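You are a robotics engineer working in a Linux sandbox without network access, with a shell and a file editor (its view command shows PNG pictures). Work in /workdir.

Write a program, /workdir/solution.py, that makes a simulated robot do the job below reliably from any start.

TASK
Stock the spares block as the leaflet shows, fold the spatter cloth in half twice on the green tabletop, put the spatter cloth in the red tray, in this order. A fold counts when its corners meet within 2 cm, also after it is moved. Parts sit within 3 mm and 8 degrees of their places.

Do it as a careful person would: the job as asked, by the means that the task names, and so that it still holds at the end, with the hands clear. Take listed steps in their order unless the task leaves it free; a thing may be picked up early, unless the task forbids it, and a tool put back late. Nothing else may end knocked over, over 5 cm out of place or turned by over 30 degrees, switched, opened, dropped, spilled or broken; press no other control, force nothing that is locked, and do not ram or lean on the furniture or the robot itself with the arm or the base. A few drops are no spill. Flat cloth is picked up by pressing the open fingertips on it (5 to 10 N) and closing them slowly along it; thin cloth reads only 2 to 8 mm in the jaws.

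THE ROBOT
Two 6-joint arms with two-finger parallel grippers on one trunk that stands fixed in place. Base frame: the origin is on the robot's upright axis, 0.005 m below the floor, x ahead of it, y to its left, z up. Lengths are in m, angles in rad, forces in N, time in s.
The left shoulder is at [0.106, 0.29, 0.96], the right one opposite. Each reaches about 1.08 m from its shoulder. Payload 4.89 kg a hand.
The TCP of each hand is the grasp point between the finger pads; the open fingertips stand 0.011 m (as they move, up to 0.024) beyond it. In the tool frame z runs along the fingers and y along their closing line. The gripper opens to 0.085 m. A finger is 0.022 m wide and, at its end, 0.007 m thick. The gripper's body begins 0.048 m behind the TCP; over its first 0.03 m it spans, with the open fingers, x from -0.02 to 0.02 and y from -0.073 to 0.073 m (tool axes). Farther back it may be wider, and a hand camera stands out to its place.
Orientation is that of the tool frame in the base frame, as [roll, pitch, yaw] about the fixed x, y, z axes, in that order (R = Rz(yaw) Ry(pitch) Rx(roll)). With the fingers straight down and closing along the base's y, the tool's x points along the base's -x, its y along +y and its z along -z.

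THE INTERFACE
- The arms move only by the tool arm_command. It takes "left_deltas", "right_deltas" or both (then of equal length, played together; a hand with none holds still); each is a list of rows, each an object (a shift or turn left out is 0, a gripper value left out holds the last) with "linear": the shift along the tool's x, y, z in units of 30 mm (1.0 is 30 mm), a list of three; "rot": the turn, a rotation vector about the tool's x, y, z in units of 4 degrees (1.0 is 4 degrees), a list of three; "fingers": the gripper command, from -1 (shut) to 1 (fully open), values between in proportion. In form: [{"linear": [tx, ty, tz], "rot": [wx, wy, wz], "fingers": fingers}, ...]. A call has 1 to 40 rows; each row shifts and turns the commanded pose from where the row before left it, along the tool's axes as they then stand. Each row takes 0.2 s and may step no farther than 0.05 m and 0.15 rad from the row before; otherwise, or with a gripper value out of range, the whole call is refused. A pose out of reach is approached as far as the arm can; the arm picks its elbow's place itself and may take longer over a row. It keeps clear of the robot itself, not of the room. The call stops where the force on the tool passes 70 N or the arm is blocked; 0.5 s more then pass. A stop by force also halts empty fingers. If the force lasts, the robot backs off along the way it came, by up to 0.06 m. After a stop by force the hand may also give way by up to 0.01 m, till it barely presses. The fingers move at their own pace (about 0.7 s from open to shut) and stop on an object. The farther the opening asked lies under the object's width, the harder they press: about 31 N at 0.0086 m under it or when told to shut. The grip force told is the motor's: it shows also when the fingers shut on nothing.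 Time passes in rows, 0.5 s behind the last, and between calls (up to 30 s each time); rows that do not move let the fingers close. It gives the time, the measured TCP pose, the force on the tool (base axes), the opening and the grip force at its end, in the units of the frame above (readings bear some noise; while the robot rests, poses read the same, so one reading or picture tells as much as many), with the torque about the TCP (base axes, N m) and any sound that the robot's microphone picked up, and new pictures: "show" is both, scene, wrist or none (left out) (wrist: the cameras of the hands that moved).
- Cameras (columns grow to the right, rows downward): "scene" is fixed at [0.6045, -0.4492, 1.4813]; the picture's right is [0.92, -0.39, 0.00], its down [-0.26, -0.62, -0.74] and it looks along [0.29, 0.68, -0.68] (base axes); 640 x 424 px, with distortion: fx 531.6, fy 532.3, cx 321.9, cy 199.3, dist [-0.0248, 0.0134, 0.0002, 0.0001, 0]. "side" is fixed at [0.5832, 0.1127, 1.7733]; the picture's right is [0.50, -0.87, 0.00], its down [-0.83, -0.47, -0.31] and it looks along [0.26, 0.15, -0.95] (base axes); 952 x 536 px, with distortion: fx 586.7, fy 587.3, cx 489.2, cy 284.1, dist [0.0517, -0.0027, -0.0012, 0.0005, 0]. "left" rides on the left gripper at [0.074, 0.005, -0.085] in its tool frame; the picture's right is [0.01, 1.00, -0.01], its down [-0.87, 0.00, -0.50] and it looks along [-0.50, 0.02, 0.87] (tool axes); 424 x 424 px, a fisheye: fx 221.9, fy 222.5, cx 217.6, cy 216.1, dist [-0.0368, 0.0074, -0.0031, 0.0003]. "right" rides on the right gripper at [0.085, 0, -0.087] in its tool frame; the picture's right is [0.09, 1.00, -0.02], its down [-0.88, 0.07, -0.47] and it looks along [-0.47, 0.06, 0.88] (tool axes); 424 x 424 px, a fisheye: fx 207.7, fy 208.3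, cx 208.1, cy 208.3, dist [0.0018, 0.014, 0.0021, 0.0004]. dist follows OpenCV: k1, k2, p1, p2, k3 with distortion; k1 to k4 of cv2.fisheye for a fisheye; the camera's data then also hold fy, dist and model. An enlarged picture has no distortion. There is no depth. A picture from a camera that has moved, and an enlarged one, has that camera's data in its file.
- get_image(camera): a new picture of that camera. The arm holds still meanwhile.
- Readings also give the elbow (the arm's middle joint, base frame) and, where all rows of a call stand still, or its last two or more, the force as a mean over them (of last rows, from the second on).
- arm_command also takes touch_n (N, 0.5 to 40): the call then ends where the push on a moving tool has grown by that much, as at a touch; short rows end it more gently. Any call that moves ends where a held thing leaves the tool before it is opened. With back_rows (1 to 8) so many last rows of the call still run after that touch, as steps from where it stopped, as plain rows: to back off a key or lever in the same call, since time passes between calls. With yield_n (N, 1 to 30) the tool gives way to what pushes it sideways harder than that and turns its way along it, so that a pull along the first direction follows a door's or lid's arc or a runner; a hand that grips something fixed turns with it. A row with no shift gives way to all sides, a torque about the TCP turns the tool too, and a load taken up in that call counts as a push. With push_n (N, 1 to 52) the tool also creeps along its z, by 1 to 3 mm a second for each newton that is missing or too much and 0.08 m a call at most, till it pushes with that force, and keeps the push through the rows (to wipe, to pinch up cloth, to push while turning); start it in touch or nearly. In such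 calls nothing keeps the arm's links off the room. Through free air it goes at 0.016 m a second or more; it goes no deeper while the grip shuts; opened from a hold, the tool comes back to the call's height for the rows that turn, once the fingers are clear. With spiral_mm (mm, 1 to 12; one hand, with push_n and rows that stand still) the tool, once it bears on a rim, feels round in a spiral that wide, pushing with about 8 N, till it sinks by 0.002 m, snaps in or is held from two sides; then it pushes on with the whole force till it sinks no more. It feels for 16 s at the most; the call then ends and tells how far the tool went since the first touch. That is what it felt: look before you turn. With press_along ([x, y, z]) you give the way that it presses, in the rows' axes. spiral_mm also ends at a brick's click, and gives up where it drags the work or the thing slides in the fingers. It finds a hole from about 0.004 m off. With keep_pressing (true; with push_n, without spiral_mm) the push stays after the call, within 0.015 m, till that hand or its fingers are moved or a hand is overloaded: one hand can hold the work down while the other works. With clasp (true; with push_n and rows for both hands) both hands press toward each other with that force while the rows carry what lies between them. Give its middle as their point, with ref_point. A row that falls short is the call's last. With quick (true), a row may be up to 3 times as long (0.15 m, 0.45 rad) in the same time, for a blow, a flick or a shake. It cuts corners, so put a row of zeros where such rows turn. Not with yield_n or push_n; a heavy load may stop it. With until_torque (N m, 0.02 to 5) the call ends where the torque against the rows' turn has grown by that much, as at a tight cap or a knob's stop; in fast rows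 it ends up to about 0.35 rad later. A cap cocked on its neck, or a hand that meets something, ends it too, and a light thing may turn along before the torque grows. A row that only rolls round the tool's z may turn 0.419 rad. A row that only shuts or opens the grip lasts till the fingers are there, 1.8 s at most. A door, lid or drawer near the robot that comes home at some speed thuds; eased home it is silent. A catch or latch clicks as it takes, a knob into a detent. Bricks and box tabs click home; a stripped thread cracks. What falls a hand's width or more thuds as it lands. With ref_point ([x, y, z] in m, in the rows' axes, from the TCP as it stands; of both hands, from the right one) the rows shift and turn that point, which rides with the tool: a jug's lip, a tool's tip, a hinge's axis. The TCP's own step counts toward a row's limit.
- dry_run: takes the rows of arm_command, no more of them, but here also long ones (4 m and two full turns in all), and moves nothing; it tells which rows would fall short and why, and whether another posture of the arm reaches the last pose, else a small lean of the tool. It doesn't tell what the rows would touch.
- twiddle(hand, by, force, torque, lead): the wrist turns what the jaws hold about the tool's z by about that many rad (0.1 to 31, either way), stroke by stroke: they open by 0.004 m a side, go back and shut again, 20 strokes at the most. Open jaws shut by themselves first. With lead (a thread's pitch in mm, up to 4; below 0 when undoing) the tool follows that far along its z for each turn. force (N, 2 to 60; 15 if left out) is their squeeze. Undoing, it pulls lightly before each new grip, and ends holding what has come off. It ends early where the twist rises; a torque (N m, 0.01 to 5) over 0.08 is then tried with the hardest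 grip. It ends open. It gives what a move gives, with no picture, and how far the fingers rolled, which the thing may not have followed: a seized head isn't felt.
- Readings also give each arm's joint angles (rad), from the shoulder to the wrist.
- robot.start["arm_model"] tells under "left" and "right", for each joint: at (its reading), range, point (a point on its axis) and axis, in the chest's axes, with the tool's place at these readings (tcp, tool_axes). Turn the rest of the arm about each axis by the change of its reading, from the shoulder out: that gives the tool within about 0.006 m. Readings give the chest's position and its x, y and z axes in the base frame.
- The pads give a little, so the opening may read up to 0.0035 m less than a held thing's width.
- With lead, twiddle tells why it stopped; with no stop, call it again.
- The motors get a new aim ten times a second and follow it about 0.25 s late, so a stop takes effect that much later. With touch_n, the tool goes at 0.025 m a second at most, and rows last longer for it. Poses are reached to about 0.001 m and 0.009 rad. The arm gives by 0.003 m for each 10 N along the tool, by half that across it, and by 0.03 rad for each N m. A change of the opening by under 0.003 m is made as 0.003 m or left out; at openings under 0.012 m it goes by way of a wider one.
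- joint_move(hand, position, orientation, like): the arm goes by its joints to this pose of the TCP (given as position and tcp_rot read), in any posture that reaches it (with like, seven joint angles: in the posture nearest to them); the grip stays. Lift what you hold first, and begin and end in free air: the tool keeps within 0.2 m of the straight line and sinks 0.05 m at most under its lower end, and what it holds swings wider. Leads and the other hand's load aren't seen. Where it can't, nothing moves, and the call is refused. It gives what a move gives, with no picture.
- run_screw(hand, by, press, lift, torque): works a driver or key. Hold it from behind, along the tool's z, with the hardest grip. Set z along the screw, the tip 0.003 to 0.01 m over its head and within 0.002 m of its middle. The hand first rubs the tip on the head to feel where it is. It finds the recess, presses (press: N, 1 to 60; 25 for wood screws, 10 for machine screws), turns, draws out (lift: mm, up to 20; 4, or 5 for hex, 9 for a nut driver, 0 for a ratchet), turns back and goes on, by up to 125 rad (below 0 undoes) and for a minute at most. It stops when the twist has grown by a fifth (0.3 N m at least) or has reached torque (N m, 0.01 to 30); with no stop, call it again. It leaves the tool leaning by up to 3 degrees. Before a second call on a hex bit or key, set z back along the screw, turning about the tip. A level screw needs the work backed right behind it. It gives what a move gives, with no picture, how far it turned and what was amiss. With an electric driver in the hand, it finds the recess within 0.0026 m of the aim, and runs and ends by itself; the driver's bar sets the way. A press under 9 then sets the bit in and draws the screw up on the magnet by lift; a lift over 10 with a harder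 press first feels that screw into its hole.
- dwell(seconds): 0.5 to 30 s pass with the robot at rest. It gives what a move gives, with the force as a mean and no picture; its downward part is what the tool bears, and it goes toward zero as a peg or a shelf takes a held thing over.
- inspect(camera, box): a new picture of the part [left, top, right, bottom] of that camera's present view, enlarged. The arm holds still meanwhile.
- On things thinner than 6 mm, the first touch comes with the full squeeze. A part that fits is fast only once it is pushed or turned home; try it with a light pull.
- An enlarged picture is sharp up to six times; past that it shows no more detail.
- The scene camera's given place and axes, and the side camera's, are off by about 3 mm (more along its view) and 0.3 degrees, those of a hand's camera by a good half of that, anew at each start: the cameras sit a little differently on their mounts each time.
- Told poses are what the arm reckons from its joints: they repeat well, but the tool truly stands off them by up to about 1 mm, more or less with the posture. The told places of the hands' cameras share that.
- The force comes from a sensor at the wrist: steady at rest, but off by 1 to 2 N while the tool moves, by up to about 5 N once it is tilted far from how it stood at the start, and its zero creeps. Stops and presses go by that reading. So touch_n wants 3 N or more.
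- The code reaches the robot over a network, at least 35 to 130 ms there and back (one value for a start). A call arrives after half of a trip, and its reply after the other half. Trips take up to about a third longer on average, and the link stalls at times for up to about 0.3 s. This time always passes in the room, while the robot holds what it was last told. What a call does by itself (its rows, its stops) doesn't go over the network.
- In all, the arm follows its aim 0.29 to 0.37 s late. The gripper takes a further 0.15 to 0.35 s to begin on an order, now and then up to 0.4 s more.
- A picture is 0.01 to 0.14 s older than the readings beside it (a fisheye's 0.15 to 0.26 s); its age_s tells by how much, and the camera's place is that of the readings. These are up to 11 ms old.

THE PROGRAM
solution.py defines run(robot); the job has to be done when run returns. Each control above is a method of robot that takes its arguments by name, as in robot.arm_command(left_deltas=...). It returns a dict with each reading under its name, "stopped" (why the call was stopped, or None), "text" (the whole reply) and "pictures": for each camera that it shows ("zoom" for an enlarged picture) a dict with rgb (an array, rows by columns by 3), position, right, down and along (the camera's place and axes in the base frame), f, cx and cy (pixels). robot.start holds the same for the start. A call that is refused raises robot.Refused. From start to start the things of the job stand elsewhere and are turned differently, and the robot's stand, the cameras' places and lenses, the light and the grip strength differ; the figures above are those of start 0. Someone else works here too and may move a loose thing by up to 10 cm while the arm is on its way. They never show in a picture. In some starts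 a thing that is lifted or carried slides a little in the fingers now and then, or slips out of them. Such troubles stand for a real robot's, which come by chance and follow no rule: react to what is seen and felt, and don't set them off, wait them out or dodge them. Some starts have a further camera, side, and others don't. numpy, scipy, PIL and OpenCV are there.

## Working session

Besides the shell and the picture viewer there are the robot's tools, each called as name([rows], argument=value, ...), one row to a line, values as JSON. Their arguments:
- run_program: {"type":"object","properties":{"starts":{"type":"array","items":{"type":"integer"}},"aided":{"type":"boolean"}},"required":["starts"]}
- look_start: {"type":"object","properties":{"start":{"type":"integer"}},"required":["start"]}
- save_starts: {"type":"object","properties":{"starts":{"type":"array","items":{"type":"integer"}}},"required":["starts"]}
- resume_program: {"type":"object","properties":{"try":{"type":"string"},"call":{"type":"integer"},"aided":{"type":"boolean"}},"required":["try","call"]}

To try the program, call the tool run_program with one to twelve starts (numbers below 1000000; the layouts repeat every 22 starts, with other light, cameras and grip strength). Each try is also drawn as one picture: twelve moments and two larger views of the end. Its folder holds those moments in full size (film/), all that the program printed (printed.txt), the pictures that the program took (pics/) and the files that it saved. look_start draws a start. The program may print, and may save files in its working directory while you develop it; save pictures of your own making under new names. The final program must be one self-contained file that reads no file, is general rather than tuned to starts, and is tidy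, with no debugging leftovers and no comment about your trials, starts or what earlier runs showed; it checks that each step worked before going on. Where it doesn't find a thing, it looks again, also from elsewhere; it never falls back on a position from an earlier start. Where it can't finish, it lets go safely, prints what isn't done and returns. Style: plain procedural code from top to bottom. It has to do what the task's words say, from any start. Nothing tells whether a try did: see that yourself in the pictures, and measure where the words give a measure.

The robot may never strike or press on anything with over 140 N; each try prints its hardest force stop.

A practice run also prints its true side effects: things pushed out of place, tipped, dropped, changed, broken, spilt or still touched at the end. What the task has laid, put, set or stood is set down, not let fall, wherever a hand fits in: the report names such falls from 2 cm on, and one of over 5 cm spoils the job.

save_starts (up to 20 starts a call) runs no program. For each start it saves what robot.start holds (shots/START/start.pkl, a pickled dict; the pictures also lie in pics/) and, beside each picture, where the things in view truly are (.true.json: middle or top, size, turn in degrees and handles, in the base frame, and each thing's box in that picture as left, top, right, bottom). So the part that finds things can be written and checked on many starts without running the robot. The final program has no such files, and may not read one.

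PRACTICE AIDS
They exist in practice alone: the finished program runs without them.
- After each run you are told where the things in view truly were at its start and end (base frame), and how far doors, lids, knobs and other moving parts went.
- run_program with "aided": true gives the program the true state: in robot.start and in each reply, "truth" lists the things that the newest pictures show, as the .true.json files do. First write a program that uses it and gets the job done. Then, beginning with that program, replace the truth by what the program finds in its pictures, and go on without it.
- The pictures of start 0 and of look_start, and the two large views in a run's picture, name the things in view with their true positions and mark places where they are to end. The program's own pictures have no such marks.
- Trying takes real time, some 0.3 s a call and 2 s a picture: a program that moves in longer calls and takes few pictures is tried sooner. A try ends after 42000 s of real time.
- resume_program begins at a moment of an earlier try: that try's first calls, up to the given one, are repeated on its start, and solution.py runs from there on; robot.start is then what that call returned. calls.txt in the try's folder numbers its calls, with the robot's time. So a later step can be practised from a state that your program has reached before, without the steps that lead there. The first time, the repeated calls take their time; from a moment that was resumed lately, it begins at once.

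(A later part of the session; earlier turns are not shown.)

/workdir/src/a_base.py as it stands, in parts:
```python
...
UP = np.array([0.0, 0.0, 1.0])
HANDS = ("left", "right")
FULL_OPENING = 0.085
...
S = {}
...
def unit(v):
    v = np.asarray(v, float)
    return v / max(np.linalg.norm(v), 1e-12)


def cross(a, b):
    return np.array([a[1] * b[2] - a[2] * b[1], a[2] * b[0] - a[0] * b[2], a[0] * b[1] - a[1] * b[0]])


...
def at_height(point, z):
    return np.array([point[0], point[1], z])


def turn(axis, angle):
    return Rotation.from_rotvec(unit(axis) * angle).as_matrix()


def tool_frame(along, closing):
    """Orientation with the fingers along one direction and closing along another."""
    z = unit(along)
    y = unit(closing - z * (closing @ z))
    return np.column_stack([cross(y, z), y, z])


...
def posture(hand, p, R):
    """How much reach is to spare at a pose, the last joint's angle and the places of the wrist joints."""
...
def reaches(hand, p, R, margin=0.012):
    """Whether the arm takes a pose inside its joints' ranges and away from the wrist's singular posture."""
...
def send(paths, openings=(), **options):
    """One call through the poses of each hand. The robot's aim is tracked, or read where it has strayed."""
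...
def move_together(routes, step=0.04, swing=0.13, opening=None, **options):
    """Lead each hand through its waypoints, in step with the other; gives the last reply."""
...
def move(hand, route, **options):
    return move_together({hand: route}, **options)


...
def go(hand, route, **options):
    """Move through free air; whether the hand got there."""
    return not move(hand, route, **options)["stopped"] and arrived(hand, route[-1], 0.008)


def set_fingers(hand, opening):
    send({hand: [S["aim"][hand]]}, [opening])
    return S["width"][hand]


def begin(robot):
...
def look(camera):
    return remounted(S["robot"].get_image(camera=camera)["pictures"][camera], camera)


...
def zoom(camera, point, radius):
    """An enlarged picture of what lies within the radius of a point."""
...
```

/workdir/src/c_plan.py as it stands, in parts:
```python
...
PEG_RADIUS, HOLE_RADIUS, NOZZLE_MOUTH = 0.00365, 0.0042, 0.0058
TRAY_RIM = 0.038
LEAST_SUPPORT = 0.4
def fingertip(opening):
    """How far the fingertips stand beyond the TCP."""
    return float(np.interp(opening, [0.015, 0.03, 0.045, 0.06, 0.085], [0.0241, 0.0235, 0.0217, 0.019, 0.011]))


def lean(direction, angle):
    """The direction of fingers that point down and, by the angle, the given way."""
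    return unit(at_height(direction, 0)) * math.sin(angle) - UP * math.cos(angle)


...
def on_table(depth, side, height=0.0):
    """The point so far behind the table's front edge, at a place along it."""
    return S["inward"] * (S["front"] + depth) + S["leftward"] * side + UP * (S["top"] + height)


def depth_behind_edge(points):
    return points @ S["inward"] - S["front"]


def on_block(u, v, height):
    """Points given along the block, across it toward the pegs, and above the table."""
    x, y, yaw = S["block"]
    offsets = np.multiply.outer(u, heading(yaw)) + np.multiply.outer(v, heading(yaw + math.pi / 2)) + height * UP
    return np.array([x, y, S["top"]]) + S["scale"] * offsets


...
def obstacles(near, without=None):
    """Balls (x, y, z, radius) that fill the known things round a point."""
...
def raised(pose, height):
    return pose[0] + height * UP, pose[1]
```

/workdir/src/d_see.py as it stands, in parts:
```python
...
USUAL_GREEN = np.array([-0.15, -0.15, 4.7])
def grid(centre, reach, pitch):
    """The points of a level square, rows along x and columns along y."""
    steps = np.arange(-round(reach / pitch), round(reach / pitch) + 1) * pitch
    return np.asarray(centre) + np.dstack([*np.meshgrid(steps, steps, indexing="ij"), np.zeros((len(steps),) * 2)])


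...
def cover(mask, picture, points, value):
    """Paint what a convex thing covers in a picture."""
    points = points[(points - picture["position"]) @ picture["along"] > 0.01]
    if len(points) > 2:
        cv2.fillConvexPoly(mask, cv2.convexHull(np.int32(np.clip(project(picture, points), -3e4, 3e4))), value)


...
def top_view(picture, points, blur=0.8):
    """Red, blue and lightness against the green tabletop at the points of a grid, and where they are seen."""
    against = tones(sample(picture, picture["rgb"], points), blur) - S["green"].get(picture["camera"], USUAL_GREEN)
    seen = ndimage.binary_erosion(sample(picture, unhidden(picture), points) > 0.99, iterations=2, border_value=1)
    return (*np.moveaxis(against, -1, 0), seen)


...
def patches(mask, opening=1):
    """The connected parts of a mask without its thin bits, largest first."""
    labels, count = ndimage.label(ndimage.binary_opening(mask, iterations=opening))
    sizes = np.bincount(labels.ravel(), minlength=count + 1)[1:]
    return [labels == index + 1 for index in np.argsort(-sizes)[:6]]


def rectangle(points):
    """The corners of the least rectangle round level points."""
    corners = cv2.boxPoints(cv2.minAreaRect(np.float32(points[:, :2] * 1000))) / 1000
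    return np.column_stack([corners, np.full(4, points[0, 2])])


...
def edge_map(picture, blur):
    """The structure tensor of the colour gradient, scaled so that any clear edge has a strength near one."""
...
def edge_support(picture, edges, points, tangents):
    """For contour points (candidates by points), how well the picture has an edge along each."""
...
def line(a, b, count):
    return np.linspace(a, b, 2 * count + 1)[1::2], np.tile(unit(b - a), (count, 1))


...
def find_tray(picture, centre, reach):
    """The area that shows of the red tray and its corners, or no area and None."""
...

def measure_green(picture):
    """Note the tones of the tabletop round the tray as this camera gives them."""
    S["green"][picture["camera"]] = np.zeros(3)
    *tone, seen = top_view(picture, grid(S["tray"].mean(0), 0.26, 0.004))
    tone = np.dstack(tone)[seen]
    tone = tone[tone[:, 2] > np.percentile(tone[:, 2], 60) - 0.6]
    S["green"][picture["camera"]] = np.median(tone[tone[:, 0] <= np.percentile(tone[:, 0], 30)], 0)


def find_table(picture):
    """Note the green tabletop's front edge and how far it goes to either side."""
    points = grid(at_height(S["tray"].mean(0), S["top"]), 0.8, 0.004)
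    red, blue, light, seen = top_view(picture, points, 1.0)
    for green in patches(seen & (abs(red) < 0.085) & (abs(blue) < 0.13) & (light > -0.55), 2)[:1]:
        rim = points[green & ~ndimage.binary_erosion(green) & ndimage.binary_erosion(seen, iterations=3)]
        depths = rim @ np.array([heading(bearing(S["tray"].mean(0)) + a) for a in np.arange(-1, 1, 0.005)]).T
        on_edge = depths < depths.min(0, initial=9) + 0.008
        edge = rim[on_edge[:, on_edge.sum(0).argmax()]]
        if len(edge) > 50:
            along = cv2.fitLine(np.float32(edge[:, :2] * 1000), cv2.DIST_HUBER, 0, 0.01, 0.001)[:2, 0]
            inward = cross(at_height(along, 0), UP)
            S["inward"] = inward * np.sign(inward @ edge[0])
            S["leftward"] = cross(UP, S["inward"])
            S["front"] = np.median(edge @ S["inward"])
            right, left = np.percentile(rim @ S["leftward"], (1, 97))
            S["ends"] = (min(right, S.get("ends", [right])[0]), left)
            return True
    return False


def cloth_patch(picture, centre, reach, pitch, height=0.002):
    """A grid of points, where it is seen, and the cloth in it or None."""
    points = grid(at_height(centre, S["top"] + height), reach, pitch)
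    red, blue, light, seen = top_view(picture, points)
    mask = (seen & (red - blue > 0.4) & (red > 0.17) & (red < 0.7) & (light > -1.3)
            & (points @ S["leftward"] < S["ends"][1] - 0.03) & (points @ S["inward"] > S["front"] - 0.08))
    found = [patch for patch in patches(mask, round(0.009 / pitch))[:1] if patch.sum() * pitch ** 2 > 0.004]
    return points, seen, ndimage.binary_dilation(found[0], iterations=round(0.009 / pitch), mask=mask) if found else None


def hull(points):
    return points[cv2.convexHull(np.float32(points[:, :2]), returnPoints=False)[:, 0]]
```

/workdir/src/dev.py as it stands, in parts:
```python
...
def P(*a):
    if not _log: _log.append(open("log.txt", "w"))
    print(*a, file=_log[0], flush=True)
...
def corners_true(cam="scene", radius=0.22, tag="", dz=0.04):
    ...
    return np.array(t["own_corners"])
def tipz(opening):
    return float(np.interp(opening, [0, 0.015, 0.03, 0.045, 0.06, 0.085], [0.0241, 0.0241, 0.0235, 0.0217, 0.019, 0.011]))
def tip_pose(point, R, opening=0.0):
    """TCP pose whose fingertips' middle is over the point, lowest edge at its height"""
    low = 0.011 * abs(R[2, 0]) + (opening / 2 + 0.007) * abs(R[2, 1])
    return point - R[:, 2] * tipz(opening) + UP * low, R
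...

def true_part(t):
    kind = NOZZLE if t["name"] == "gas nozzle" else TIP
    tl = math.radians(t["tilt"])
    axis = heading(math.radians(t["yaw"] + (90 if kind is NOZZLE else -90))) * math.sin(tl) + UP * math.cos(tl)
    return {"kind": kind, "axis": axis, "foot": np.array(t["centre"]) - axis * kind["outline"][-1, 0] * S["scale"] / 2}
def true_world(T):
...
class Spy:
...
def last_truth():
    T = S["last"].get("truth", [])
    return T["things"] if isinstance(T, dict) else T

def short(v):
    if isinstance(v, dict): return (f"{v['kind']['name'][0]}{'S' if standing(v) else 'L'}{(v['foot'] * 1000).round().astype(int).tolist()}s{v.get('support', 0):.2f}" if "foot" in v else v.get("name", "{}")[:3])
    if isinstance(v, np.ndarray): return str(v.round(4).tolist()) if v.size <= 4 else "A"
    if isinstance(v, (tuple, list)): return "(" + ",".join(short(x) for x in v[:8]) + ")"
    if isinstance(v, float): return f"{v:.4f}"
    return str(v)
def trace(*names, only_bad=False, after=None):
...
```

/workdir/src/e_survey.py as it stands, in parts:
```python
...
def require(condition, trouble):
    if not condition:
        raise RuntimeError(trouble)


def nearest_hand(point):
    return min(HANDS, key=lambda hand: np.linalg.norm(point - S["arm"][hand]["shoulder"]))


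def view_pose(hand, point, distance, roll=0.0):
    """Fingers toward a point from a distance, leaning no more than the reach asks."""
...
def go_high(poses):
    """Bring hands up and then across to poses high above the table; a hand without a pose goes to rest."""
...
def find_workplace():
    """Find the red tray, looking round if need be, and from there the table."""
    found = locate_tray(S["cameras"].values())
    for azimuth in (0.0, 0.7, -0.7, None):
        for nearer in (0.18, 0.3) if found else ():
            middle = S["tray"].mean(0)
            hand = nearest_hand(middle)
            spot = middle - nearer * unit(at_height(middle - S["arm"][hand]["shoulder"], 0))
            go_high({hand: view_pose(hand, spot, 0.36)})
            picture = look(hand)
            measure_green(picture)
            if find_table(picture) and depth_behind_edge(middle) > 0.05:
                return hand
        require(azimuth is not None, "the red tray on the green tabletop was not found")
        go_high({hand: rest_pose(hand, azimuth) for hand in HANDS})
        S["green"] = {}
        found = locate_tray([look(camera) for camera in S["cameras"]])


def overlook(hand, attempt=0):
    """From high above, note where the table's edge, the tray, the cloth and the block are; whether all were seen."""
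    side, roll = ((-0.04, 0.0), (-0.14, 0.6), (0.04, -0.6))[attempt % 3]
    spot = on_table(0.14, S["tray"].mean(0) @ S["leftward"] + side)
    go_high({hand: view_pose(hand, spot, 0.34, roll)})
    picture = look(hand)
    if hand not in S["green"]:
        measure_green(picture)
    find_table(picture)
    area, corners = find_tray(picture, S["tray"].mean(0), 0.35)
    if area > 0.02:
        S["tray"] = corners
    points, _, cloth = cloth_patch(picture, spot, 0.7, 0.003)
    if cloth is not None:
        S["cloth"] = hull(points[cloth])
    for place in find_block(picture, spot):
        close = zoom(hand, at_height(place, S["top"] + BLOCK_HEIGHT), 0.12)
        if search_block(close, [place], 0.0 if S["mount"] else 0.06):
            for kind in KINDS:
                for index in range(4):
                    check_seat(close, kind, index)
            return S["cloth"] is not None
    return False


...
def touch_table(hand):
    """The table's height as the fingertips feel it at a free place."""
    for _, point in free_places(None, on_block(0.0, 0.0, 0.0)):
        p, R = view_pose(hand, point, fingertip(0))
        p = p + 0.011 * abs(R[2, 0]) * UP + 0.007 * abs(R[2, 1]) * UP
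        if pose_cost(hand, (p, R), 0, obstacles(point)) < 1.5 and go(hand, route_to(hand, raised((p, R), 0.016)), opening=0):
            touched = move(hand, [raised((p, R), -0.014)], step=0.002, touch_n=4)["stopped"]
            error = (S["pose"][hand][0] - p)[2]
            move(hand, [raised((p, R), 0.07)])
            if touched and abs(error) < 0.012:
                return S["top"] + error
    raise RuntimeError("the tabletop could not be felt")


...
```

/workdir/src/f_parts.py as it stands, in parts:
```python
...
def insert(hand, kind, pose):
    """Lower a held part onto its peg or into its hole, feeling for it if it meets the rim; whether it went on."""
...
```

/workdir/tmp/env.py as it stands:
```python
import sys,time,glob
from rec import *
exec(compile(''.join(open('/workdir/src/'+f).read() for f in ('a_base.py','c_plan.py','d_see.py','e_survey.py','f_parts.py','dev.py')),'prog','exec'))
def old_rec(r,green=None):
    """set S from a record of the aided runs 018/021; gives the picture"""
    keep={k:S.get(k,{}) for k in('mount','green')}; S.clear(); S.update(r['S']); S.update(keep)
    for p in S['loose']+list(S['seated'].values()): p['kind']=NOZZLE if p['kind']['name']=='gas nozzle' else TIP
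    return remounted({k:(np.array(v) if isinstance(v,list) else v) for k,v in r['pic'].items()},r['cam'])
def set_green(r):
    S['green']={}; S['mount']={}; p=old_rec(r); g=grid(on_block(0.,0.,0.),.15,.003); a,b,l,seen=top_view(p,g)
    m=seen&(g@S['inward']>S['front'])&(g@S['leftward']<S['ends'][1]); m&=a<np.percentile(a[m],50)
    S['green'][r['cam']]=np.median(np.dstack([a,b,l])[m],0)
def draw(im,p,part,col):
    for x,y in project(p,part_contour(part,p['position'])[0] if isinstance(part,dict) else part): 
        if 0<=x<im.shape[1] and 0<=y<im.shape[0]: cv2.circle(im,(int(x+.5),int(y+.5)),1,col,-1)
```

View /workdir/tmp/m.png

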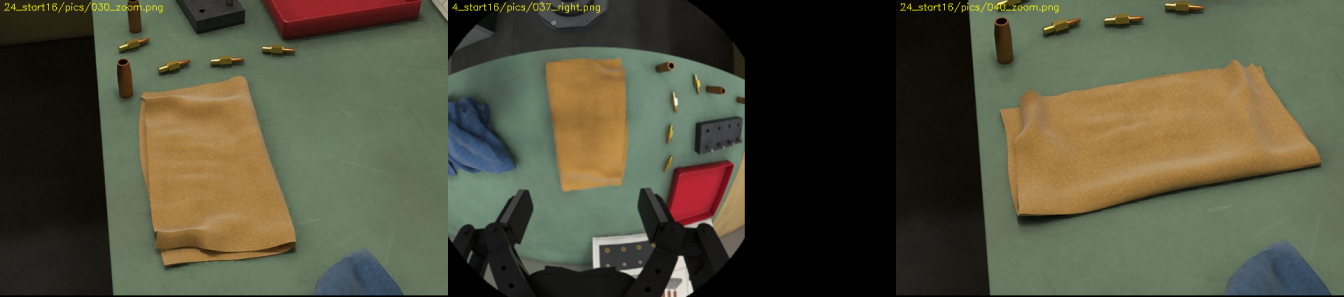

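```bash
cd /workdir
cat > src/x15.py <<'E'

FLAP, OP = 0.02, 0.04
def run(robot):
    begin(Spy(robot))
    S["robot"].get_image(camera="scene"); true_world(last_truth())
    C = np.array([t for t in last_truth() if t["name"] == "spatter cloth"][0]["own_corners"]); C[:, 2] = S["top"]
    S["cc"] = C.mean(0) - 0.08 * S["inward"]
    e = unit(C[0] - C[1]); n = cross(e, UP); W = np.linalg.norm(C[0] - C[1]); mid = (C[0] + C[1]) / 2
    sg = {"left": 1, "right": -1}
    half = W / 2 - FLAP - OP
    def pose(h, x, z, opening=0.0, tilt=0.3):
        R = tool_frame(lean(n, tilt), e)
        return tip_pose(mid + e * (half + opening / 2) * sg[h] + n * x + UP * z, R, opening)
    def go2(pts, tag=None, **k):
        r = move_together({h: [pose(h, *p) for p in pts] for h in HANDS}, **k)
        P(r["stopped"], S["width"], [((S["pose"][h][0] - pose(h, *pts[-1])[0]) * 1000).round(1) for h in HANDS])
        if tag: return corners_true(tag=tag, dz=pts[-1][1] / 2, radius=0.2)
    def work(ops, force):
        q = {h: S["aim"][h] for h in HANDS}
        r = send({h: [(q[h][0] + e * (o - ops[0]) / 2 * sg[h], q[h][1]) for o in [ops[0]] + ops[:-1]] for h in HANDS}, ops, push_n=force, show="wrist")
        P("work", r["stopped"], S["width"], S["force"], [((S["pose"][h][0] - q[h][0]) * 1000).round(1) for h in HANDS])
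    go2([(0.022, 0.1, OP), (0.022, 0.02, OP), (0.022, 0.006, OP)], opening=OP)
    work([OP] * 6 + list(np.arange(OP - 0.004, 0.0119, -0.004)) + [0] * 5, 7)
    corners_true(tag="pinched")
    go2([(0.03, 0.04), (0.08, 0.15), (0.08, 0.29)], step=0.02)
    mid = on_table(0.05, mid @ S["leftward"]); n, e = S["inward"], S["leftward"]
    go2([(-0.04, 0.29), (-0.04, 0.27)], "hang", step=0.02)
    C1 = go2([(-0.04, 0.24), (0.0, 0.21), (0.04, 0.18), (0.13, 0.11)], "half", step=0.012, show="wrist")
    mid = at_height((C1[2] + C1[3]) / 2, S["top"]); e = unit(at_height(C1[3] - C1[2], 0)); n = cross(e, UP)
    go2([(0.09, 0.10), (0.05, 0.07), (0.027, 0.035), (0.022, 0.009)], "down", step=0.012)
    work([0] * 5 + list(np.arange(0.012, 0.057, 0.004)) + [0.056] * 2, 6)
    corners_true(tag="open")
    move_together({h: [raised(S["aim"][h], 0.03), raised(S["aim"][h], 0.2)] for h in HANDS}, step=0.02)
    C2 = corners_true(tag="end", dz=0)
    P("gaps", C2[3] - C2[0], C2[2] - C2[1])
E
./mk x15
```

```text
(no output)
```

resume_program(try="023_start3", call=251, aided=true)

```text
start 3: the program ran to its end; ended at 505 s after 16 calls; force stops 0; side effects: none; picture: runs/025_start3/film.png
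truly, at the start (base frame, m): spares block middle [0.808, 0.37, 0.766], turned -88.0 degrees; gas nozzle middle [0.734, 0.411, 0.769], turned -30.0 degrees; contact tip middle [0.747, 0.266, 0.75], turned 69.0 degrees; gas nozzle middle [0.728, 0.49, 0.769], turned -54.0 degrees; contact tip middle [0.697, 0.226, 0.75], turned 79.0 degrees; gas nozzle middle [0.744, 0.35, 0.769], turned -34.0 degrees; contact tip middle [0.792, 0.183, 0.75], turned 87.0 degrees; gas nozzle middle [0.682, 0.306, 0.769], turned -128.0 degrees; contact tip middle [0.913, 0.191, 0.75], turned 83.0 degrees; spatter cloth middle [0.88, 0.034, 0.745], its own corners [[0.741, 0.181, 0.745], [0.726, -0.097, 0.746], [1.019, -0.097, 0.745], [1.028, 0.147, 0.745]], 97% lying open; green tabletop top [0.934, -0.369, 0.744], turned -96.0 degrees; red tray top [0.994, 0.322, 0.748], turned -112.0 degrees; water bottle middle [0.57, 0.681, 0.88], turned 150.0 degrees; blue work t-shirt middle [0.749, -0.38, 0.766], its own corners (two of the hem, then the upper outer ends) [[0.843, -0.191, 0.745], [0.752, -0.323, 0.745], [0.86, -0.426, 0.756], [0.837, -0.263, 0.76]], the middle of its top edge [0.747, -0.543, 0.785], 23% lying open
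truly, at the end (base frame, m): spares block middle [0.808, 0.37, 0.766], turned -88.0 degrees; gas nozzle middle [0.828, 0.351, 0.791], turned 45.0 degrees; contact tip middle [0.79, 0.31, 0.777], turned 154.0 degrees; gas nozzle middle [0.827, 0.391, 0.791], turned -24.0 degrees; contact tip middle [0.786, 0.429, 0.777], turned 121.0 degrees; gas nozzle middle [0.83, 0.311, 0.791], turned -33.0 degrees; contact tip middle [0.787, 0.389, 0.777], turned 148.0 degrees; gas nozzle middle [0.826, 0.43, 0.791], turned 23.0 degrees; contact tip middle [0.789, 0.35, 0.777], turned 61.0 degrees; spatter cloth middle [0.757, 0.042, 0.746], its own corners [[0.706, 0.178, 0.747], [0.676, -0.085, 0.747], [0.676, -0.083, 0.745], [0.714, 0.193, 0.745]], 50% lying open; green tabletop top [0.934, -0.369, 0.744], turned -96.0 degrees; red tray top [0.994, 0.322, 0.748], turned -112.0 degrees; blue work t-shirt middle [0.749, -0.38, 0.766], its own corners (two of the hem, then the upper outer ends) [[0.843, -0.191, 0.745], [0.752, -0.323, 0.745], [0.86, -0.426, 0.756], [0.837, -0.263, 0.76]], the middle of its top edge [0.747, -0.543, 0.785], 23% lying open; red tray middle [0.994, 0.322, 0.761], turned -112.0 degrees
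```

```bash
cd /workdir; ./show 1 4 0.7
```

```text
None {'left': 0.0399, 'right': 0.0399} [array([-1.2,  0.2, -0.5]), array([ 0.7, -0.3,  0.6])]
work None {'left': 0.0026, 'right': 0.0026} {'left': array([0.6, 3.8, 6.7]), 'right': array([ 0.6, -2.9,  7.4])} [array([  1.3, -19.2,  -3.6]), array([ 5.6, 18.5, -3.1])]
pinched [[.74, .143, .745], [.74, -.059, .745], [1.014, -.099, .745], [1.02, .159, .745]] 0.763 0.86 | outline [[.74, -.059], [1.014, -.099], [1.02, .159], [.74, .143]]
None {'left': 0.0026, 'right': 0.0026} [array([-0.2, -0.1, -4.6]), array([-1.5,  1. , -4.7])]
None {'left': 0.0026, 'right': 0.0026} [array([ 0.3, -0.1,  1. ]), array([-0.3, -0.1,  0.3])]
hang [[.622, .142, .999], [.607, -.035, .996], [.646, -.067, .779], [.669, .175, .781]] 1.029 0.21 | outline [[.607, -.035], [.66, -.06], [.669, .175], [.655, .173]]
None {'left': 0.0026, 'right': 0.0026} [array([-0.6,  0.1,  0.9]), array([-0.1, -0.1,  0.6])]
half [[.79, .125, .839], [.777, -.053, .837], [.675, -.079, .749], [.704, .17, .745]] 0.869 0.49 | outline [[.675, -.079], [.804, -.098], [.835, .162], [.704, .17]]
None {'left': 0.0026, 'right': 0.0026} [array([-0.9, -0.7,  0.6]), array([-0.5,  0. , -0.1])]
down [[.698, .138, .747], [.68, -.054, .747], [.675, -.079, .749], [.708, .177, .745]] 0.772 0.48 | outline [[.675, -.079], [.802, -.105], [.831, .169], [.708, .177]]
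work None {'left': 0.0571, 'right': 0.0568} {'left': array([-0.7, -1.5,  4.8]), 'right': array([0.3, 2.9, 4.7])} [array([  6.2,  26.3, -12.4]), array([  1.3, -28. , -11.8])]
open [[.705, .178, .746], [.676, -.085, .748], [.676, -.083, .745], [.714, .194, .745]] 0.756 0.5 | outline [[.676, -.085], [.815, -.105], [.849, .167], [.714, .194]]
end [[.706, .178, .747], [.676, -.085, .747], [.676, -.083, .745], [.714, .193, .745]] 0.757 0.5 | outline [[.676, -.085], [.816, -.105], [.85, .167], [.714, .193]]
gaps [ 0.008  0.015 -0.002] [ 0.     0.002 -0.002]
```

View /workdir/tmp/m.png

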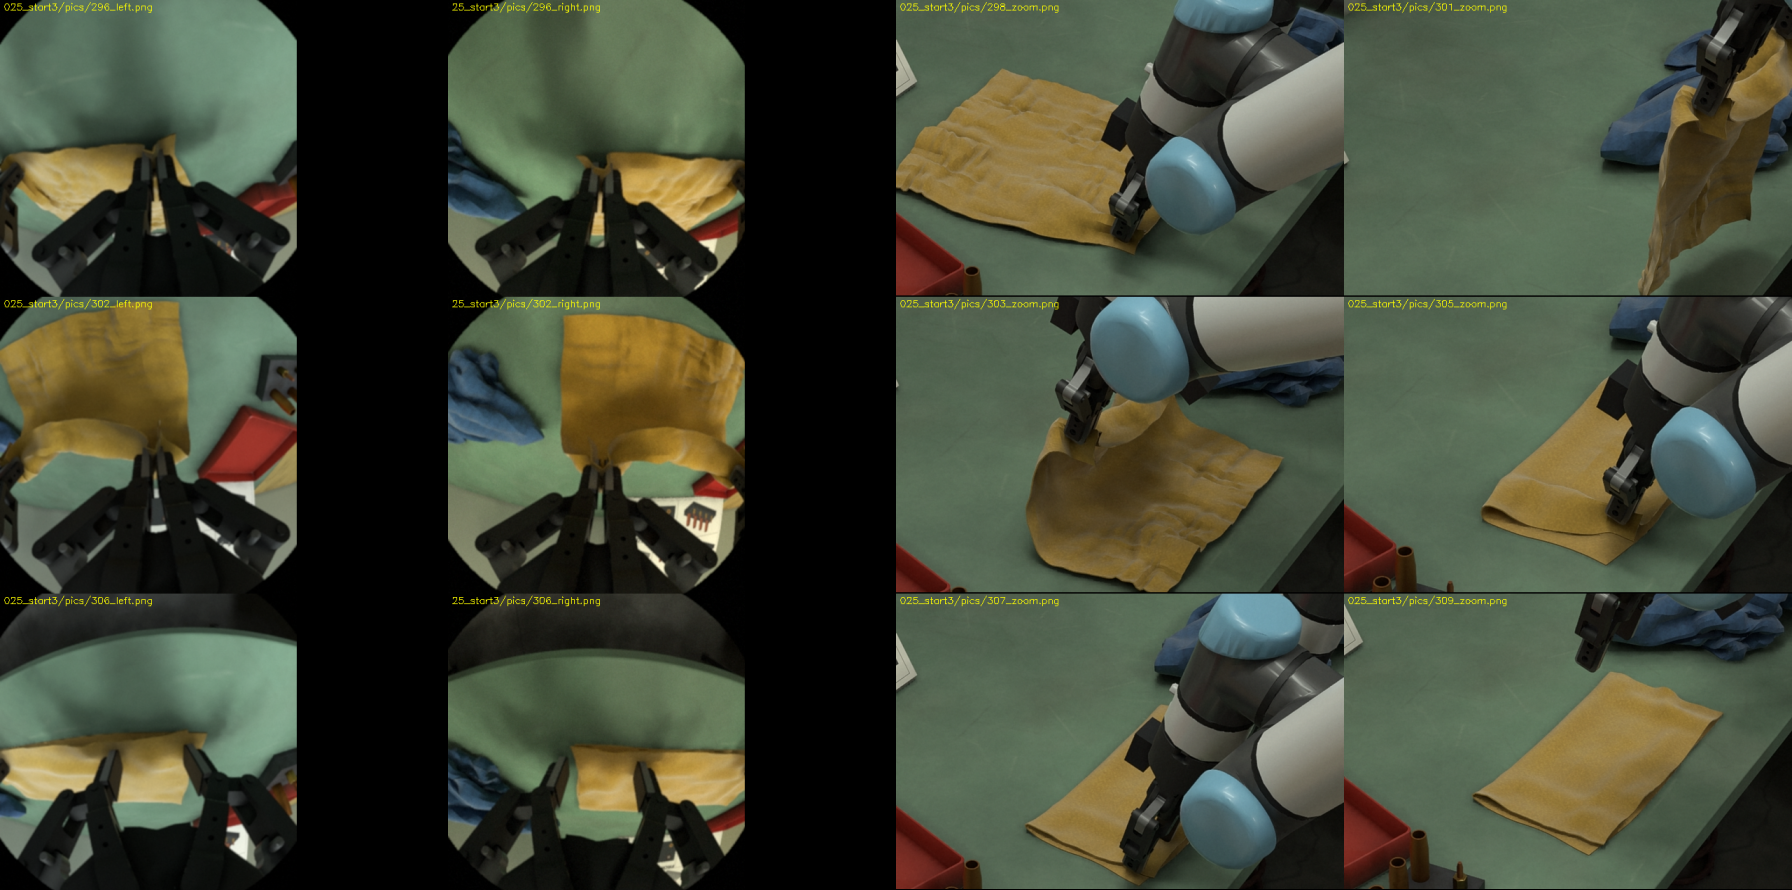

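```bash
cd /workdir && python - <<'E'
s=open('src/d_see.py').read()
old=s[s.index("def measure_green("):s.index("def find_table(")]
s=s.replace(old,'''def measure_green(picture, centre):
    """Note the tones of the tabletop round a point as this camera gives them, unless they are known."""
    if picture["camera"] not in S["green"]:
        *tone, seen = top_view(picture, grid(at_height(centre, S["top"]), 0.26, 0.004))
        tone = np.dstack(tone)[seen]
        tone = tone[tone[:, 2] > np.percentile(tone[:, 2], 60) - 0.6]
        cast = tone[:, :2].max(1)
        S["green"][picture["camera"]] = USUAL_GREEN + np.median(tone[cast <= np.percentile(cast, 30)], 0)


''')
old=s[s.index("def cloth_patch("):s.index("def hull(")]
s=s.replace(old,'''def refit_edge(picture, side):
    """Measure the table's front edge finely about a place along it, from a camera that is over the table."""
    points, tangents = line(on_table(0, side - 0.14), on_table(0, side + 0.14), 70)
    shifts = np.arange(-0.012, 0.012, 0.0003)
    points = points + shifts[:, None, None] * S["inward"]
    support = edge_support(picture, edge_map(picture, 1.0), points, tangents).mean(1)
    if depth_behind_edge(picture["position"]) > 0 and support.max() > 0.3:
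        S["front"] += shifts[support.argmax()]


def cloth_points(pictures, centre, reach, pitch=0.002):
    """The points of the table's level that all pictures which show them have covered by the cloth, or None."""
    points = grid(at_height(centre, S["top"] + 0.003), reach, pitch)
    mask = (points @ S["leftward"] < S["ends"][1] - 0.03) & (depth_behind_edge(points) > -0.08)
    shown = False
    for picture in pictures:
        measure_green(picture, centre)
        red, blue, light, seen = top_view(picture, points)
        mask &= ~seen | ((red - blue > 0.42) & (red > 0.17) & (red + blue < 0.5) & (light > -1.3))
        shown = shown | seen
    margin = round(0.009 / pitch)
    for patch in patches(mask & shown, margin)[:1]:
        if patch.sum() * pitch ** 2 > 0.002:
            return points[ndimage.binary_dilation(patch, iterations=margin, mask=mask & shown)]
    return None


def cloth_shape(points, ahead):
    """The rectangle round the cloth, taken along its side nearest to a direction, and the cloth's corners in it."""
    box = rectangle(points)
    sides = box - np.roll(box, 1, 0)
    ahead = max(map(unit, sides), key=lambda side: side @ ahead)
    left = cross(UP, ahead)
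    length, width, outline = abs(sides @ ahead).max(), abs(sides @ left).max(), hull(points)
    return {"centre": at_height(box.mean(0), S["top"]), "ahead": ahead, "length": length, "width": width,
            "fill": cv2.contourArea(np.float32(outline[:, :2])) / (length * width), "outline": outline}


def near_edge(points, ahead):
    """The middle of the cloth's edge that faces the robot, the direction from it into the cloth, and its length."""
    a, b = (points[np.argmax(points @ (sign * cross(UP, ahead) - ahead))] for sign in (1, -1))
    return at_height((a + b) / 2, S["top"]), cross(unit(a - b), UP), np.linalg.norm(a - b)


def clutter(picture, centre):
    """The points round a place on the table that things other than the cloth cover."""
    points = grid(at_height(centre, S["top"]), 0.36, 0.004)
    red, blue, light, seen = top_view(picture, points)
    other = seen & ((blue > 0.15) | (red > 0.7)) & (depth_behind_edge(points) > 0.01)
    return np.vstack([points[ndimage.binary_opening(other, iterations=2)], obstacles(on_block(0.0, 0.0, 0.0))[:, :3]])


''')
open('src/d_see.py','w').write(s)
s=open('src/e_survey.py').read()
s=s.replace("            measure_green(picture)\n","            S[\"green\"] = {}\n            measure_green(picture, middle)\n")
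s=s.replace('''    if hand not in S["green"]:
        measure_green(picture)
''','''    measure_green(picture, spot)
''')
s=s.replace('''    points, _, cloth = cloth_patch(picture, spot, 0.7, 0.003)
    if cloth is not None:
        S["cloth"] = hull(points[cloth])''','''    cloth = cloth_points([picture], spot, 0.7, 0.003)
    if cloth is not None:
        S["cloth"] = hull(cloth)''')
s=s.replace('''        p, R = view_pose(hand, point, fingertip(0))
        p = p + 0.011 * abs(R[2, 0]) * UP + 0.007 * abs(R[2, 1]) * UP
''','''        p, R = tip_pose(point, view_pose(hand, point, fingertip(0))[1], 0)
''')
open('src/e_survey.py','w').write(s)
s=open('src/c_plan.py').read()
s=s.replace('''def lean(''','''def tip_pose(point, R, opening):
    """The pose with the middle between the fingertips over a point and their lowest edge at its height."""
    return point - fingertip(opening) * R[:, 2] + (0.011 * abs(R[2, 0]) + (opening / 2 + 0.007) * abs(R[2, 1])) * UP, R


def lean(''')
open('src/c_plan.py','w').write(s)
s=open('src/dev.py').read()
s=s[:s.index("def tipz(")]+s[s.index("def true_part("):]
s+='''
def cloth_truth():
    t = [t for t in last_truth() if t["name"] == "spatter cloth"]
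    if not t or "own_corners" not in t[0]: return ""
    C = np.array(t[0]["own_corners"]); C = np.c_[depth_behind_edge(C), C @ S["leftward"], C[:, 2] - S["top"]]
    return "TRUE " + str((C * 1000).round().astype(int).tolist()).replace(" ", "") + f" top {(t[0]['top_z'] - S['top']) * 1000:.0f} open {t[0]['lies_open']}"
def rel(p): return [round(depth_behind_edge(p) * 1000), round(p @ S["leftward"] * 1000)]
def rdeg(d): return round(math.degrees(math.atan2(d @ S["leftward"], d @ S["inward"])), 1)
'''
s=s.replace('''if "foot" in v else v.get''','''if "foot" in v else f"{rel(v['centre'])}@{rdeg(v['ahead'])} {v['length'] * 1000:.0f}x{v['width'] * 1000:.0f} f{v['fill']:.2f}" if "fill" in v else v.get''')
open('src/dev.py','w').write(s)
E
cat > src/g_cloth.py <<'E'


# ---------------------------------------------------------------- handling the cloth

# A pinch from above: the cloth left beyond the outer finger, the opening, and the distance from the near edge.
PINCH_FLAP, PINCH_OPENING, PINCH_DEPTH = 0.02, 0.04, 0.022
# A clamp on all layers at the table's edge: how far they stand over it and how far the fingertips stay from it.
OVERHANG, EDGE_GAP = 0.027, 0.005
OUTWARD = {"left": 1, "right": -1}


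def holding_cloth(hands):
    return all(0.0011 < S["width"][hand] < 0.012 for hand in hands)


def leaning(hand, pose_at, least):
    """Of the poses that a function gives for a lean, the first that the arm reaches from the least lean on."""
    poses = [pose_at(tilt) for tilt in np.arange(least, least + 1.0, 0.05)]
    return next((pose for pose in poses if reaches(hand, *pose)), poses[0])


def see_cloth(hand):
    """Look at the cloth from above; notes what is round it and gives its shape."""
    for height in (0.16 + np.ptp(S["cloth"] @ S["inward"]) / 2, 0.34, 0.38):
        centre = at_height(rectangle(S["cloth"]).mean(0), S["top"])
        spot = on_table(max(depth_behind_edge(centre) + 0.03, 0.12), centre @ S["leftward"])
        go_high({hand: view_pose(hand, spot, height)})
        picture = look(hand)
        points = cloth_points([picture], centre, 0.4)
        if points is not None:
            shape = cloth_shape(points, S["inward"])
            S["cloth"], S["clutter"] = shape["outline"], clutter(picture, centre)
            if np.linalg.norm(shape["centre"] - centre) < 0.05:
                refit_edge(picture, centre @ S["leftward"])
                return shape
    raise RuntimeError("the cloth was not found")


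def expect_cloth(centre, ahead, length, width):
    S["cloth"] = np.array([centre + u * length / 2 * ahead + v * width / 2 * cross(UP, ahead)
                           for u, v in ((-1, -1), (1, -1), (1, 1), (-1, 1))])


def roomy_side(wanted, depth, radius):
    """The place along the table's edge, near the wanted one, with the most room round it up to a radius."""
    def cost(side):
        room = np.linalg.norm((S["clutter"] - on_table(depth, side))[:, :2], axis=1).min()
        return 5 * max(radius - room, 0) + abs(side - wanted)
    return min(wanted + np.arange(-0.15, 0.151, 0.005), key=cost)


def pinch_pose(hand, edge, ahead, height, opening=0.0):
    """A hand's pose at its corner of an edge (middle, direction into the cloth, length), so far ahead and up."""
    middle, inward, length = edge
    left = cross(UP, inward)
    aside = OUTWARD[hand] * (length / 2 - PINCH_FLAP - PINCH_OPENING + opening / 2)
    point = middle + aside * left + ahead * inward + height * UP
    return leaning(hand, lambda tilt: tip_pose(point, tool_frame(lean(inward, tilt), left), opening), 0.25)


def carry_edge(edge, path, **options):
    """Lead both hands along a path of (ahead, height) from an edge; whether they still hold the cloth."""
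    reply = move_together({hand: [pinch_pose(hand, edge, *point) for point in path] for hand in HANDS}, **options)
    return not reply["stopped"] and holding_cloth(HANDS)


def work_fingers(edge, openings, force):
    """Press both hands on the cloth and take the fingers through some openings, the inner ones staying in place."""
    left, paths = cross(UP, edge[1]), {}
    for hand in HANDS:
        p, R = S["aim"][hand]
        paths[hand] = [(p + OUTWARD[hand] * (opening - openings[0]) / 2 * left, R) for opening in openings[:1] + openings[:-1]]
    send(paths, openings, push_n=force)


def lift_hands(hands, height):
    move_together({hand: [raised(S["aim"][hand], height)] for hand in hands}, step=0.02)


def pinch_corners(shape):
    """Pinch up the two near corners of the flat cloth; gives the edge that is held, or None."""
    edge = near_edge(shape["outline"], shape["ahead"])
    go_high({hand: pinch_pose(hand, edge, PINCH_DEPTH, 0.22, PINCH_OPENING) for hand in HANDS})
    carry_edge(edge, [(PINCH_DEPTH, 0.09, PINCH_OPENING)], opening=PINCH_OPENING)
    points = cloth_points([look(hand) for hand in HANDS], edge[0], 0.25)
    if points is None or np.linalg.norm(near_edge(points, edge[1])[0] - edge[0]) > 0.02:
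        return None
    edge = near_edge(points, edge[1])
    carry_edge(edge, [(PINCH_DEPTH, height, PINCH_OPENING) for height in (0.02, 0.006)])
    work_fingers(edge, [PINCH_OPENING] * 5 + list(np.arange(PINCH_OPENING, 0.011, -0.004)) + [0] * 5, 7)
    if carry_edge(edge, [(PINCH_DEPTH + 0.005, 0.03)], step=0.015):
        return edge
    spread_corners(edge)
    return None


def spread_corners(edge):
    """Set the pinched corners down on an edge and open the fingers along the cloth, which smooths the pinches out."""
    carry_edge(edge, [(PINCH_DEPTH, 0.005)], step=0.012)
    work_fingers(edge, [0] * 6 + list(np.arange(0.012, 0.053, 0.004)) + [0.052] * 3, 6)
    lift_hands(HANDS, 0.06)


def lower_edge(hands, expected):
    """The edge of the cloth's half that lies on the table, as the hands over it see it, or None."""
    points = cloth_points([look(hand) for hand in hands], expected[0], 0.22)
    if points is None:
        return None
    middle, inward, length = near_edge(points, expected[1])
    return (middle, inward, expected[2]) if abs(length - expected[2]) < 0.06 and inward @ expected[1] > 0.9 else None


def fold_first(shape):
    """Hang the cloth from its near corners, lay its lower half down away from the robot and bring the corners back."""
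    edge = pinch_corners(shape)
    if edge is None:
        return
    length = shape["length"]
    laid = (on_table(0.04, roomy_side(shape["centre"] @ S["leftward"], 0.13, 0.19)), S["inward"], edge[2])
    held = (carry_edge(edge, [(0.06, 0.15), (0.06, length)], step=0.02)
            and carry_edge(laid, [(-0.04, length), (-0.04, length - 0.02)], step=0.02)
            and carry_edge(laid, [(-0.04, length - 0.05), (0.04, length - 0.11), (0.13, 0.11), (0.085, 0.09)], step=0.012))
    laid = held and lower_edge(HANDS, laid) or laid
    carry_edge(laid, [(0.05, 0.07), (0.027, 0.035)], step=0.012)
    spread_corners(laid)
    expect_cloth(laid[0] + length / 4 * laid[1], laid[1], length / 2, laid[2])


def slide_cloth(hand, centre, along, goals):
    """Press the open fingers on the cloth at a point and lead it through goals (point, angle turned)."""
    def route(closing):
        return [tip_pose(point, tool_frame(-UP, turn(UP, angle) @ closing), FULL_OPENING) for point, angle in [(centre, 0)] + goals]

    poses = min((route(along), route(-along)), key=lambda poses: max(abs(posture(hand, *pose)[1]) for pose in poses))
    require(all(reaches(hand, *pose, 0.003) for pose in poses), "the cloth lies out of reach")
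    go(hand, [raised(poses[0], 0.1), raised(poses[0], 0.025), raised(poses[0], 0.012)], opening=FULL_OPENING)
    send({hand: [S["aim"][hand]] * 7}, push_n=4)
    move(hand, [(at_height(p, S["aim"][hand][0][2]), R) for p, R in poses[1:]], step=0.006, swing=0.07, push_n=4)
    lift_hands([hand], 0.04)
    S["cloth"] = goals[-1][0] + (S["cloth"] - centre) @ turn(UP, goals[-1][1]).T


def bring_to_edge(hand, shape, along):
    """Turn the folded cloth so that a direction in it points away from the robot, with its near end over the edge."""
    length = np.ptp(shape["outline"] @ along)
    angle = math.atan2(cross(along, S["inward"])[2], along @ S["inward"])
    side = roomy_side(shape["centre"] @ S["leftward"], length / 2, 0.13)
    goals = [(on_table(length / 2 - OVERHANG, side), angle)]
    if abs(angle) > 0.3:
        goals.insert(0, (on_table(length / 2 + 0.01, side), angle))
    slide_cloth(hand, shape["centre"], along, goals)


def clamp_pose(hand, edge, facing, ahead, height, tilt):
    """The pose with one finger over the other, their tips so far ahead of an edge's middle and up."""
    def pose_at(tilt):
        R = tool_frame(lean(edge[1], tilt), facing * lean(edge[1], tilt + math.pi / 2))
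        return edge[0] + ahead * edge[1] + height * UP - fingertip(0) * R[:, 2], R
    return leaning(hand, pose_at, tilt)


def carry_clamped(hand, edge, facing, path, **options):
    """Lead a hand along a path of (ahead, height, lean) from an edge; whether it still holds the cloth."""
    reply = move(hand, [clamp_pose(hand, edge, facing, *point) for point in path], **options)
    return not reply["stopped"] and holding_cloth([hand])


def clamp_overhang(hand, shape):
    """Clamp the end of the cloth that stands over the table's edge; gives that end, the facing and the bite, or None."""
    middle, _, length = near_edge(shape["outline"], shape["ahead"])
    edge, bite = (middle, shape["ahead"], length), min(-depth_behind_edge(middle) - EDGE_GAP, 0.024)
    facing = min((1, -1), key=lambda facing: abs(posture(hand, *clamp_pose(hand, edge, facing, 0, 0.1, 0.5))[1]))
    go_high({hand: clamp_pose(hand, edge, facing, -0.04, 0.14, 0.7)})
    carry_clamped(hand, edge, facing, [(-0.04, 0.05, 1.0), (-0.025, 0.014, 1.0), (bite - 0.012, 0.005, 1.0)], opening=0.055)
    carry_clamped(hand, edge, facing, [(bite, 0.002, 1.0)], step=0.004, touch_n=4)
    set_fingers(hand, 0)
    if holding_cloth([hand]):
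        return edge, facing, bite
    set_fingers(hand, 0.055)
    carry_clamped(hand, edge, facing, [(-0.025, 0.014, 1.0), (-0.04, 0.05, 1.0)])
    return None


def release_clamped(hand, back):
    """Open the fingers with the lower one staying in place, and draw them off the cloth by a shift."""
    p, R = S["aim"][hand]
    upward = R[:, 1] * np.sign(R[2, 1])
    send({hand: [(p + shift * upward, R) for shift in (0.002, 0.005, 0.008, 0.008)]}, [S["width"][hand] + 0.016])
    p = p + 0.008 * upward + back
    move(hand, [(p, R), (p + 0.05 * UP, R)], step=0.01)


def fold_second(hand, shape):
    """Hang the strip from its near end, lay its lower half down away from the robot and bring the end back."""
    clamped = clamp_overhang(hand, shape)
    if clamped is None:
        return
    (edge, facing, bite), length = clamped, shape["length"]
    laid = (on_table(0.03, edge[0] @ S["leftward"]), S["inward"], edge[2])
    held = (carry_clamped(hand, laid, facing, [(-0.03, 0.04, 1.0), (0.05, 0.16, 0.5), (0.05, length + 0.005, 0.1),
                                               (-0.01, length + 0.005, 0.0)], step=0.02)
            and carry_clamped(hand, laid, facing, [(-0.01, length - 0.015, -0.1), (0.03, length - 0.055, -0.1),
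                                                   (0.15, 0.115, 0.1), (0.09, 0.1, 0.4)], step=0.012))
    laid = held and lower_edge([hand], laid) or laid
    carry_clamped(hand, laid, facing, [(bite + 0.028, 0.07, 0.7), (bite + 0.006, 0.035, 0.85), (bite, 0.013, 0.9)], step=0.012)
    release_clamped(hand, -0.04 * laid[1])
    expect_cloth(laid[0] + length / 4 * laid[1], laid[1], length / 2, laid[2])


def tray_place(hand, length, width):
    """The near edge of a cloth of this size that lies in the middle of the tray."""
    middle = at_height(S["tray"].mean(0), S["top"] + TRAY_FLOOR)
    ahead = max(map(unit, S["tray"] - np.roll(S["tray"], 1, 0)), key=lambda side: side @ (middle - S["arm"][hand]["shoulder"]))
    return middle - length / 2 * ahead, ahead, width


def see_tray(hand):
    """Look at the tray from above and note its place; gives the picture."""
    for height in (0.24, 0.3, 0.36):
        middle = S["tray"].mean(0)
        go_high({hand: view_pose(hand, middle - 0.05 * S["inward"], height)})
        picture = look(hand)
        area, corners = find_tray(picture, middle, 0.35)
        if area and np.linalg.norm(corners[1:3] - corners[:2], axis=1).min() > 0.15:
            S["tray"] = corners
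            if np.linalg.norm(corners.mean(0) - middle) < 0.04:
                return picture
    raise RuntimeError("the red tray was not found")


def carry_to_tray(hand, shape):
    """Hang the folded cloth from its open side, set its fold into the far half of the tray and lay it down."""
    clamped = clamp_overhang(hand, shape)
    if clamped is None:
        return
    (edge, facing, bite), length = clamped, shape["length"]
    hang = length - bite
    laid = tray_place(hand, length, edge[2])
    carry_clamped(hand, edge, facing, [(bite + 0.005, 0.04, 1.0), (0.08, hang, 0.6), (0.08, hang + 0.11, 0.3)], step=0.02)
    carry_clamped(hand, laid, facing, [(length - 0.04, hang + 0.11, 0.3), (length - 0.03, hang + 0.02, 0.3)], step=0.02)
    carry_clamped(hand, laid, facing, [(length - 0.03, hang - 0.005, 0.3), (length - 0.6 * hang, 0.75 * hang, 0.4),
                                       (bite + 0.01, 0.04, 0.45), (bite, 0.012, 0.45)], step=0.012)
    release_clamped(hand, -0.035 * S["aim"][hand][1][:, 2])
E
sed -i 's/^TRAY_RIM = 0.038/TRAY_RIM, TRAY_FLOOR = 0.038, 0.004/' src/c_plan.py
cat > src/x16.py <<'E'

def st(): return cloth_truth() + f" w {S['width']['left'] * 1000:.1f} {S['width']['right'] * 1000:.1f}"
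_le = lower_edge
def lower_edge(hands, e):
    r = _le(hands, e); P("lower", rel(e[0]), r and (rel(r[0]), rdeg(r[1])), st()); return r
def peek(tag=""):
    zoom("scene", S["pose"][S["h"]][0] * [1, 1, 0.5] + [0.03, 0, S["top"] / 2], 0.2); P("  peek", st())
_cc = carry_clamped
def carry_clamped(hand, edge, facing, path, **k):
    r = _cc(hand, edge, facing, path, **k)
    if r: S["h"] = hand; peek()
    return r
trace("see_cloth", "see_tray", after=st)
trace("pinch_corners", "clamp_overhang", "go", only_bad=True)
def run(robot):
    begin(Spy(robot))
    S["robot"].get_image(camera="scene"); true_world(last_truth()); S["loose"] = []
    hand = nearest_hand(S["tray"].mean(0))
    fold_first(see_cloth(hand))
    shape = see_cloth(hand)
    bring_to_edge(hand, shape, cross(UP, shape["ahead"]))
    fold_second(hand, see_cloth(hand))
    shape = see_cloth(hand)
    bring_to_edge(hand, shape, shape["ahead"])
    see_tray(hand)
    carry_to_tray(hand, see_cloth(hand))
    see_tray(hand); zoom(hand, S["tray"].mean(0), 0.13)
E
sed -i "s/'f_parts.py','dev.py'/'f_parts.py','g_cloth.py','dev.py'/" tmp/env.py; ./mk x16
```

```text
(no output)
```

resume_program(try="023_start3", call=251, aided=true)

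```text
start 3: the program ran to its end; ended at 595 s after 59 calls; force stops 0; side effects: none; picture: runs/026_start3/film.png
truly, at the start (base frame, m): spares block middle [0.808, 0.37, 0.766], turned -88.0 degrees; gas nozzle middle [0.734, 0.411, 0.769], turned -30.0 degrees; contact tip middle [0.747, 0.266, 0.75], turned 69.0 degrees; gas nozzle middle [0.728, 0.49, 0.769], turned -54.0 degrees; contact tip middle [0.697, 0.226, 0.75], turned 79.0 degrees; gas nozzle middle [0.744, 0.35, 0.769], turned -34.0 degrees; contact tip middle [0.792, 0.183, 0.75], turned 87.0 degrees; gas nozzle middle [0.682, 0.306, 0.769], turned -128.0 degrees; contact tip middle [0.913, 0.191, 0.75], turned 83.0 degrees; spatter cloth middle [0.88, 0.034, 0.745], its own corners [[0.741, 0.181, 0.745], [0.726, -0.097, 0.746], [1.019, -0.097, 0.745], [1.028, 0.147, 0.745]], 97% lying open; green tabletop top [0.934, -0.369, 0.744], turned -96.0 degrees; red tray top [0.994, 0.322, 0.748], turned -112.0 degrees; water bottle middle [0.57, 0.681, 0.88], turned 150.0 degrees; blue work t-shirt middle [0.749, -0.38, 0.766], its own corners (two of the hem, then the upper outer ends) [[0.843, -0.191, 0.745], [0.752, -0.323, 0.745], [0.86, -0.426, 0.756], [0.837, -0.263, 0.76]], the middle of its top edge [0.747, -0.543, 0.785], 23% lying open
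truly, at the end (base frame, m): spares block middle [0.808, 0.37, 0.766], turned -88.0 degrees; gas nozzle middle [0.828, 0.351, 0.791], turned 45.0 degrees; contact tip middle [0.79, 0.31, 0.777], turned 154.0 degrees; gas nozzle middle [0.827, 0.391, 0.791], turned -24.0 degrees; contact tip middle [0.786, 0.429, 0.777], turned 121.0 degrees; gas nozzle middle [0.83, 0.311, 0.791], turned -33.0 degrees; contact tip middle [0.787, 0.389, 0.777], turned 148.0 degrees; gas nozzle middle [0.826, 0.43, 0.791], turned 23.0 degrees; contact tip middle [0.789, 0.35, 0.777], turned 61.0 degrees; spatter cloth middle [0.682, 0.13, 0.756], its own corners [[0.702, 0.264, 0.745], [0.637, 0.157, 0.745], [0.644, 0.12, 0.746], [0.637, 0.151, 0.745]], 24% lying open; green tabletop top [0.934, -0.369, 0.744], turned -96.0 degrees; red tray top [0.994, 0.322, 0.748], turned -112.0 degrees; red tray middle [0.994, 0.322, 0.761], turned -112.0 degrees; spares block leaflet middle [1.222, 0.164, 0.88], turned -98.0 degrees
```

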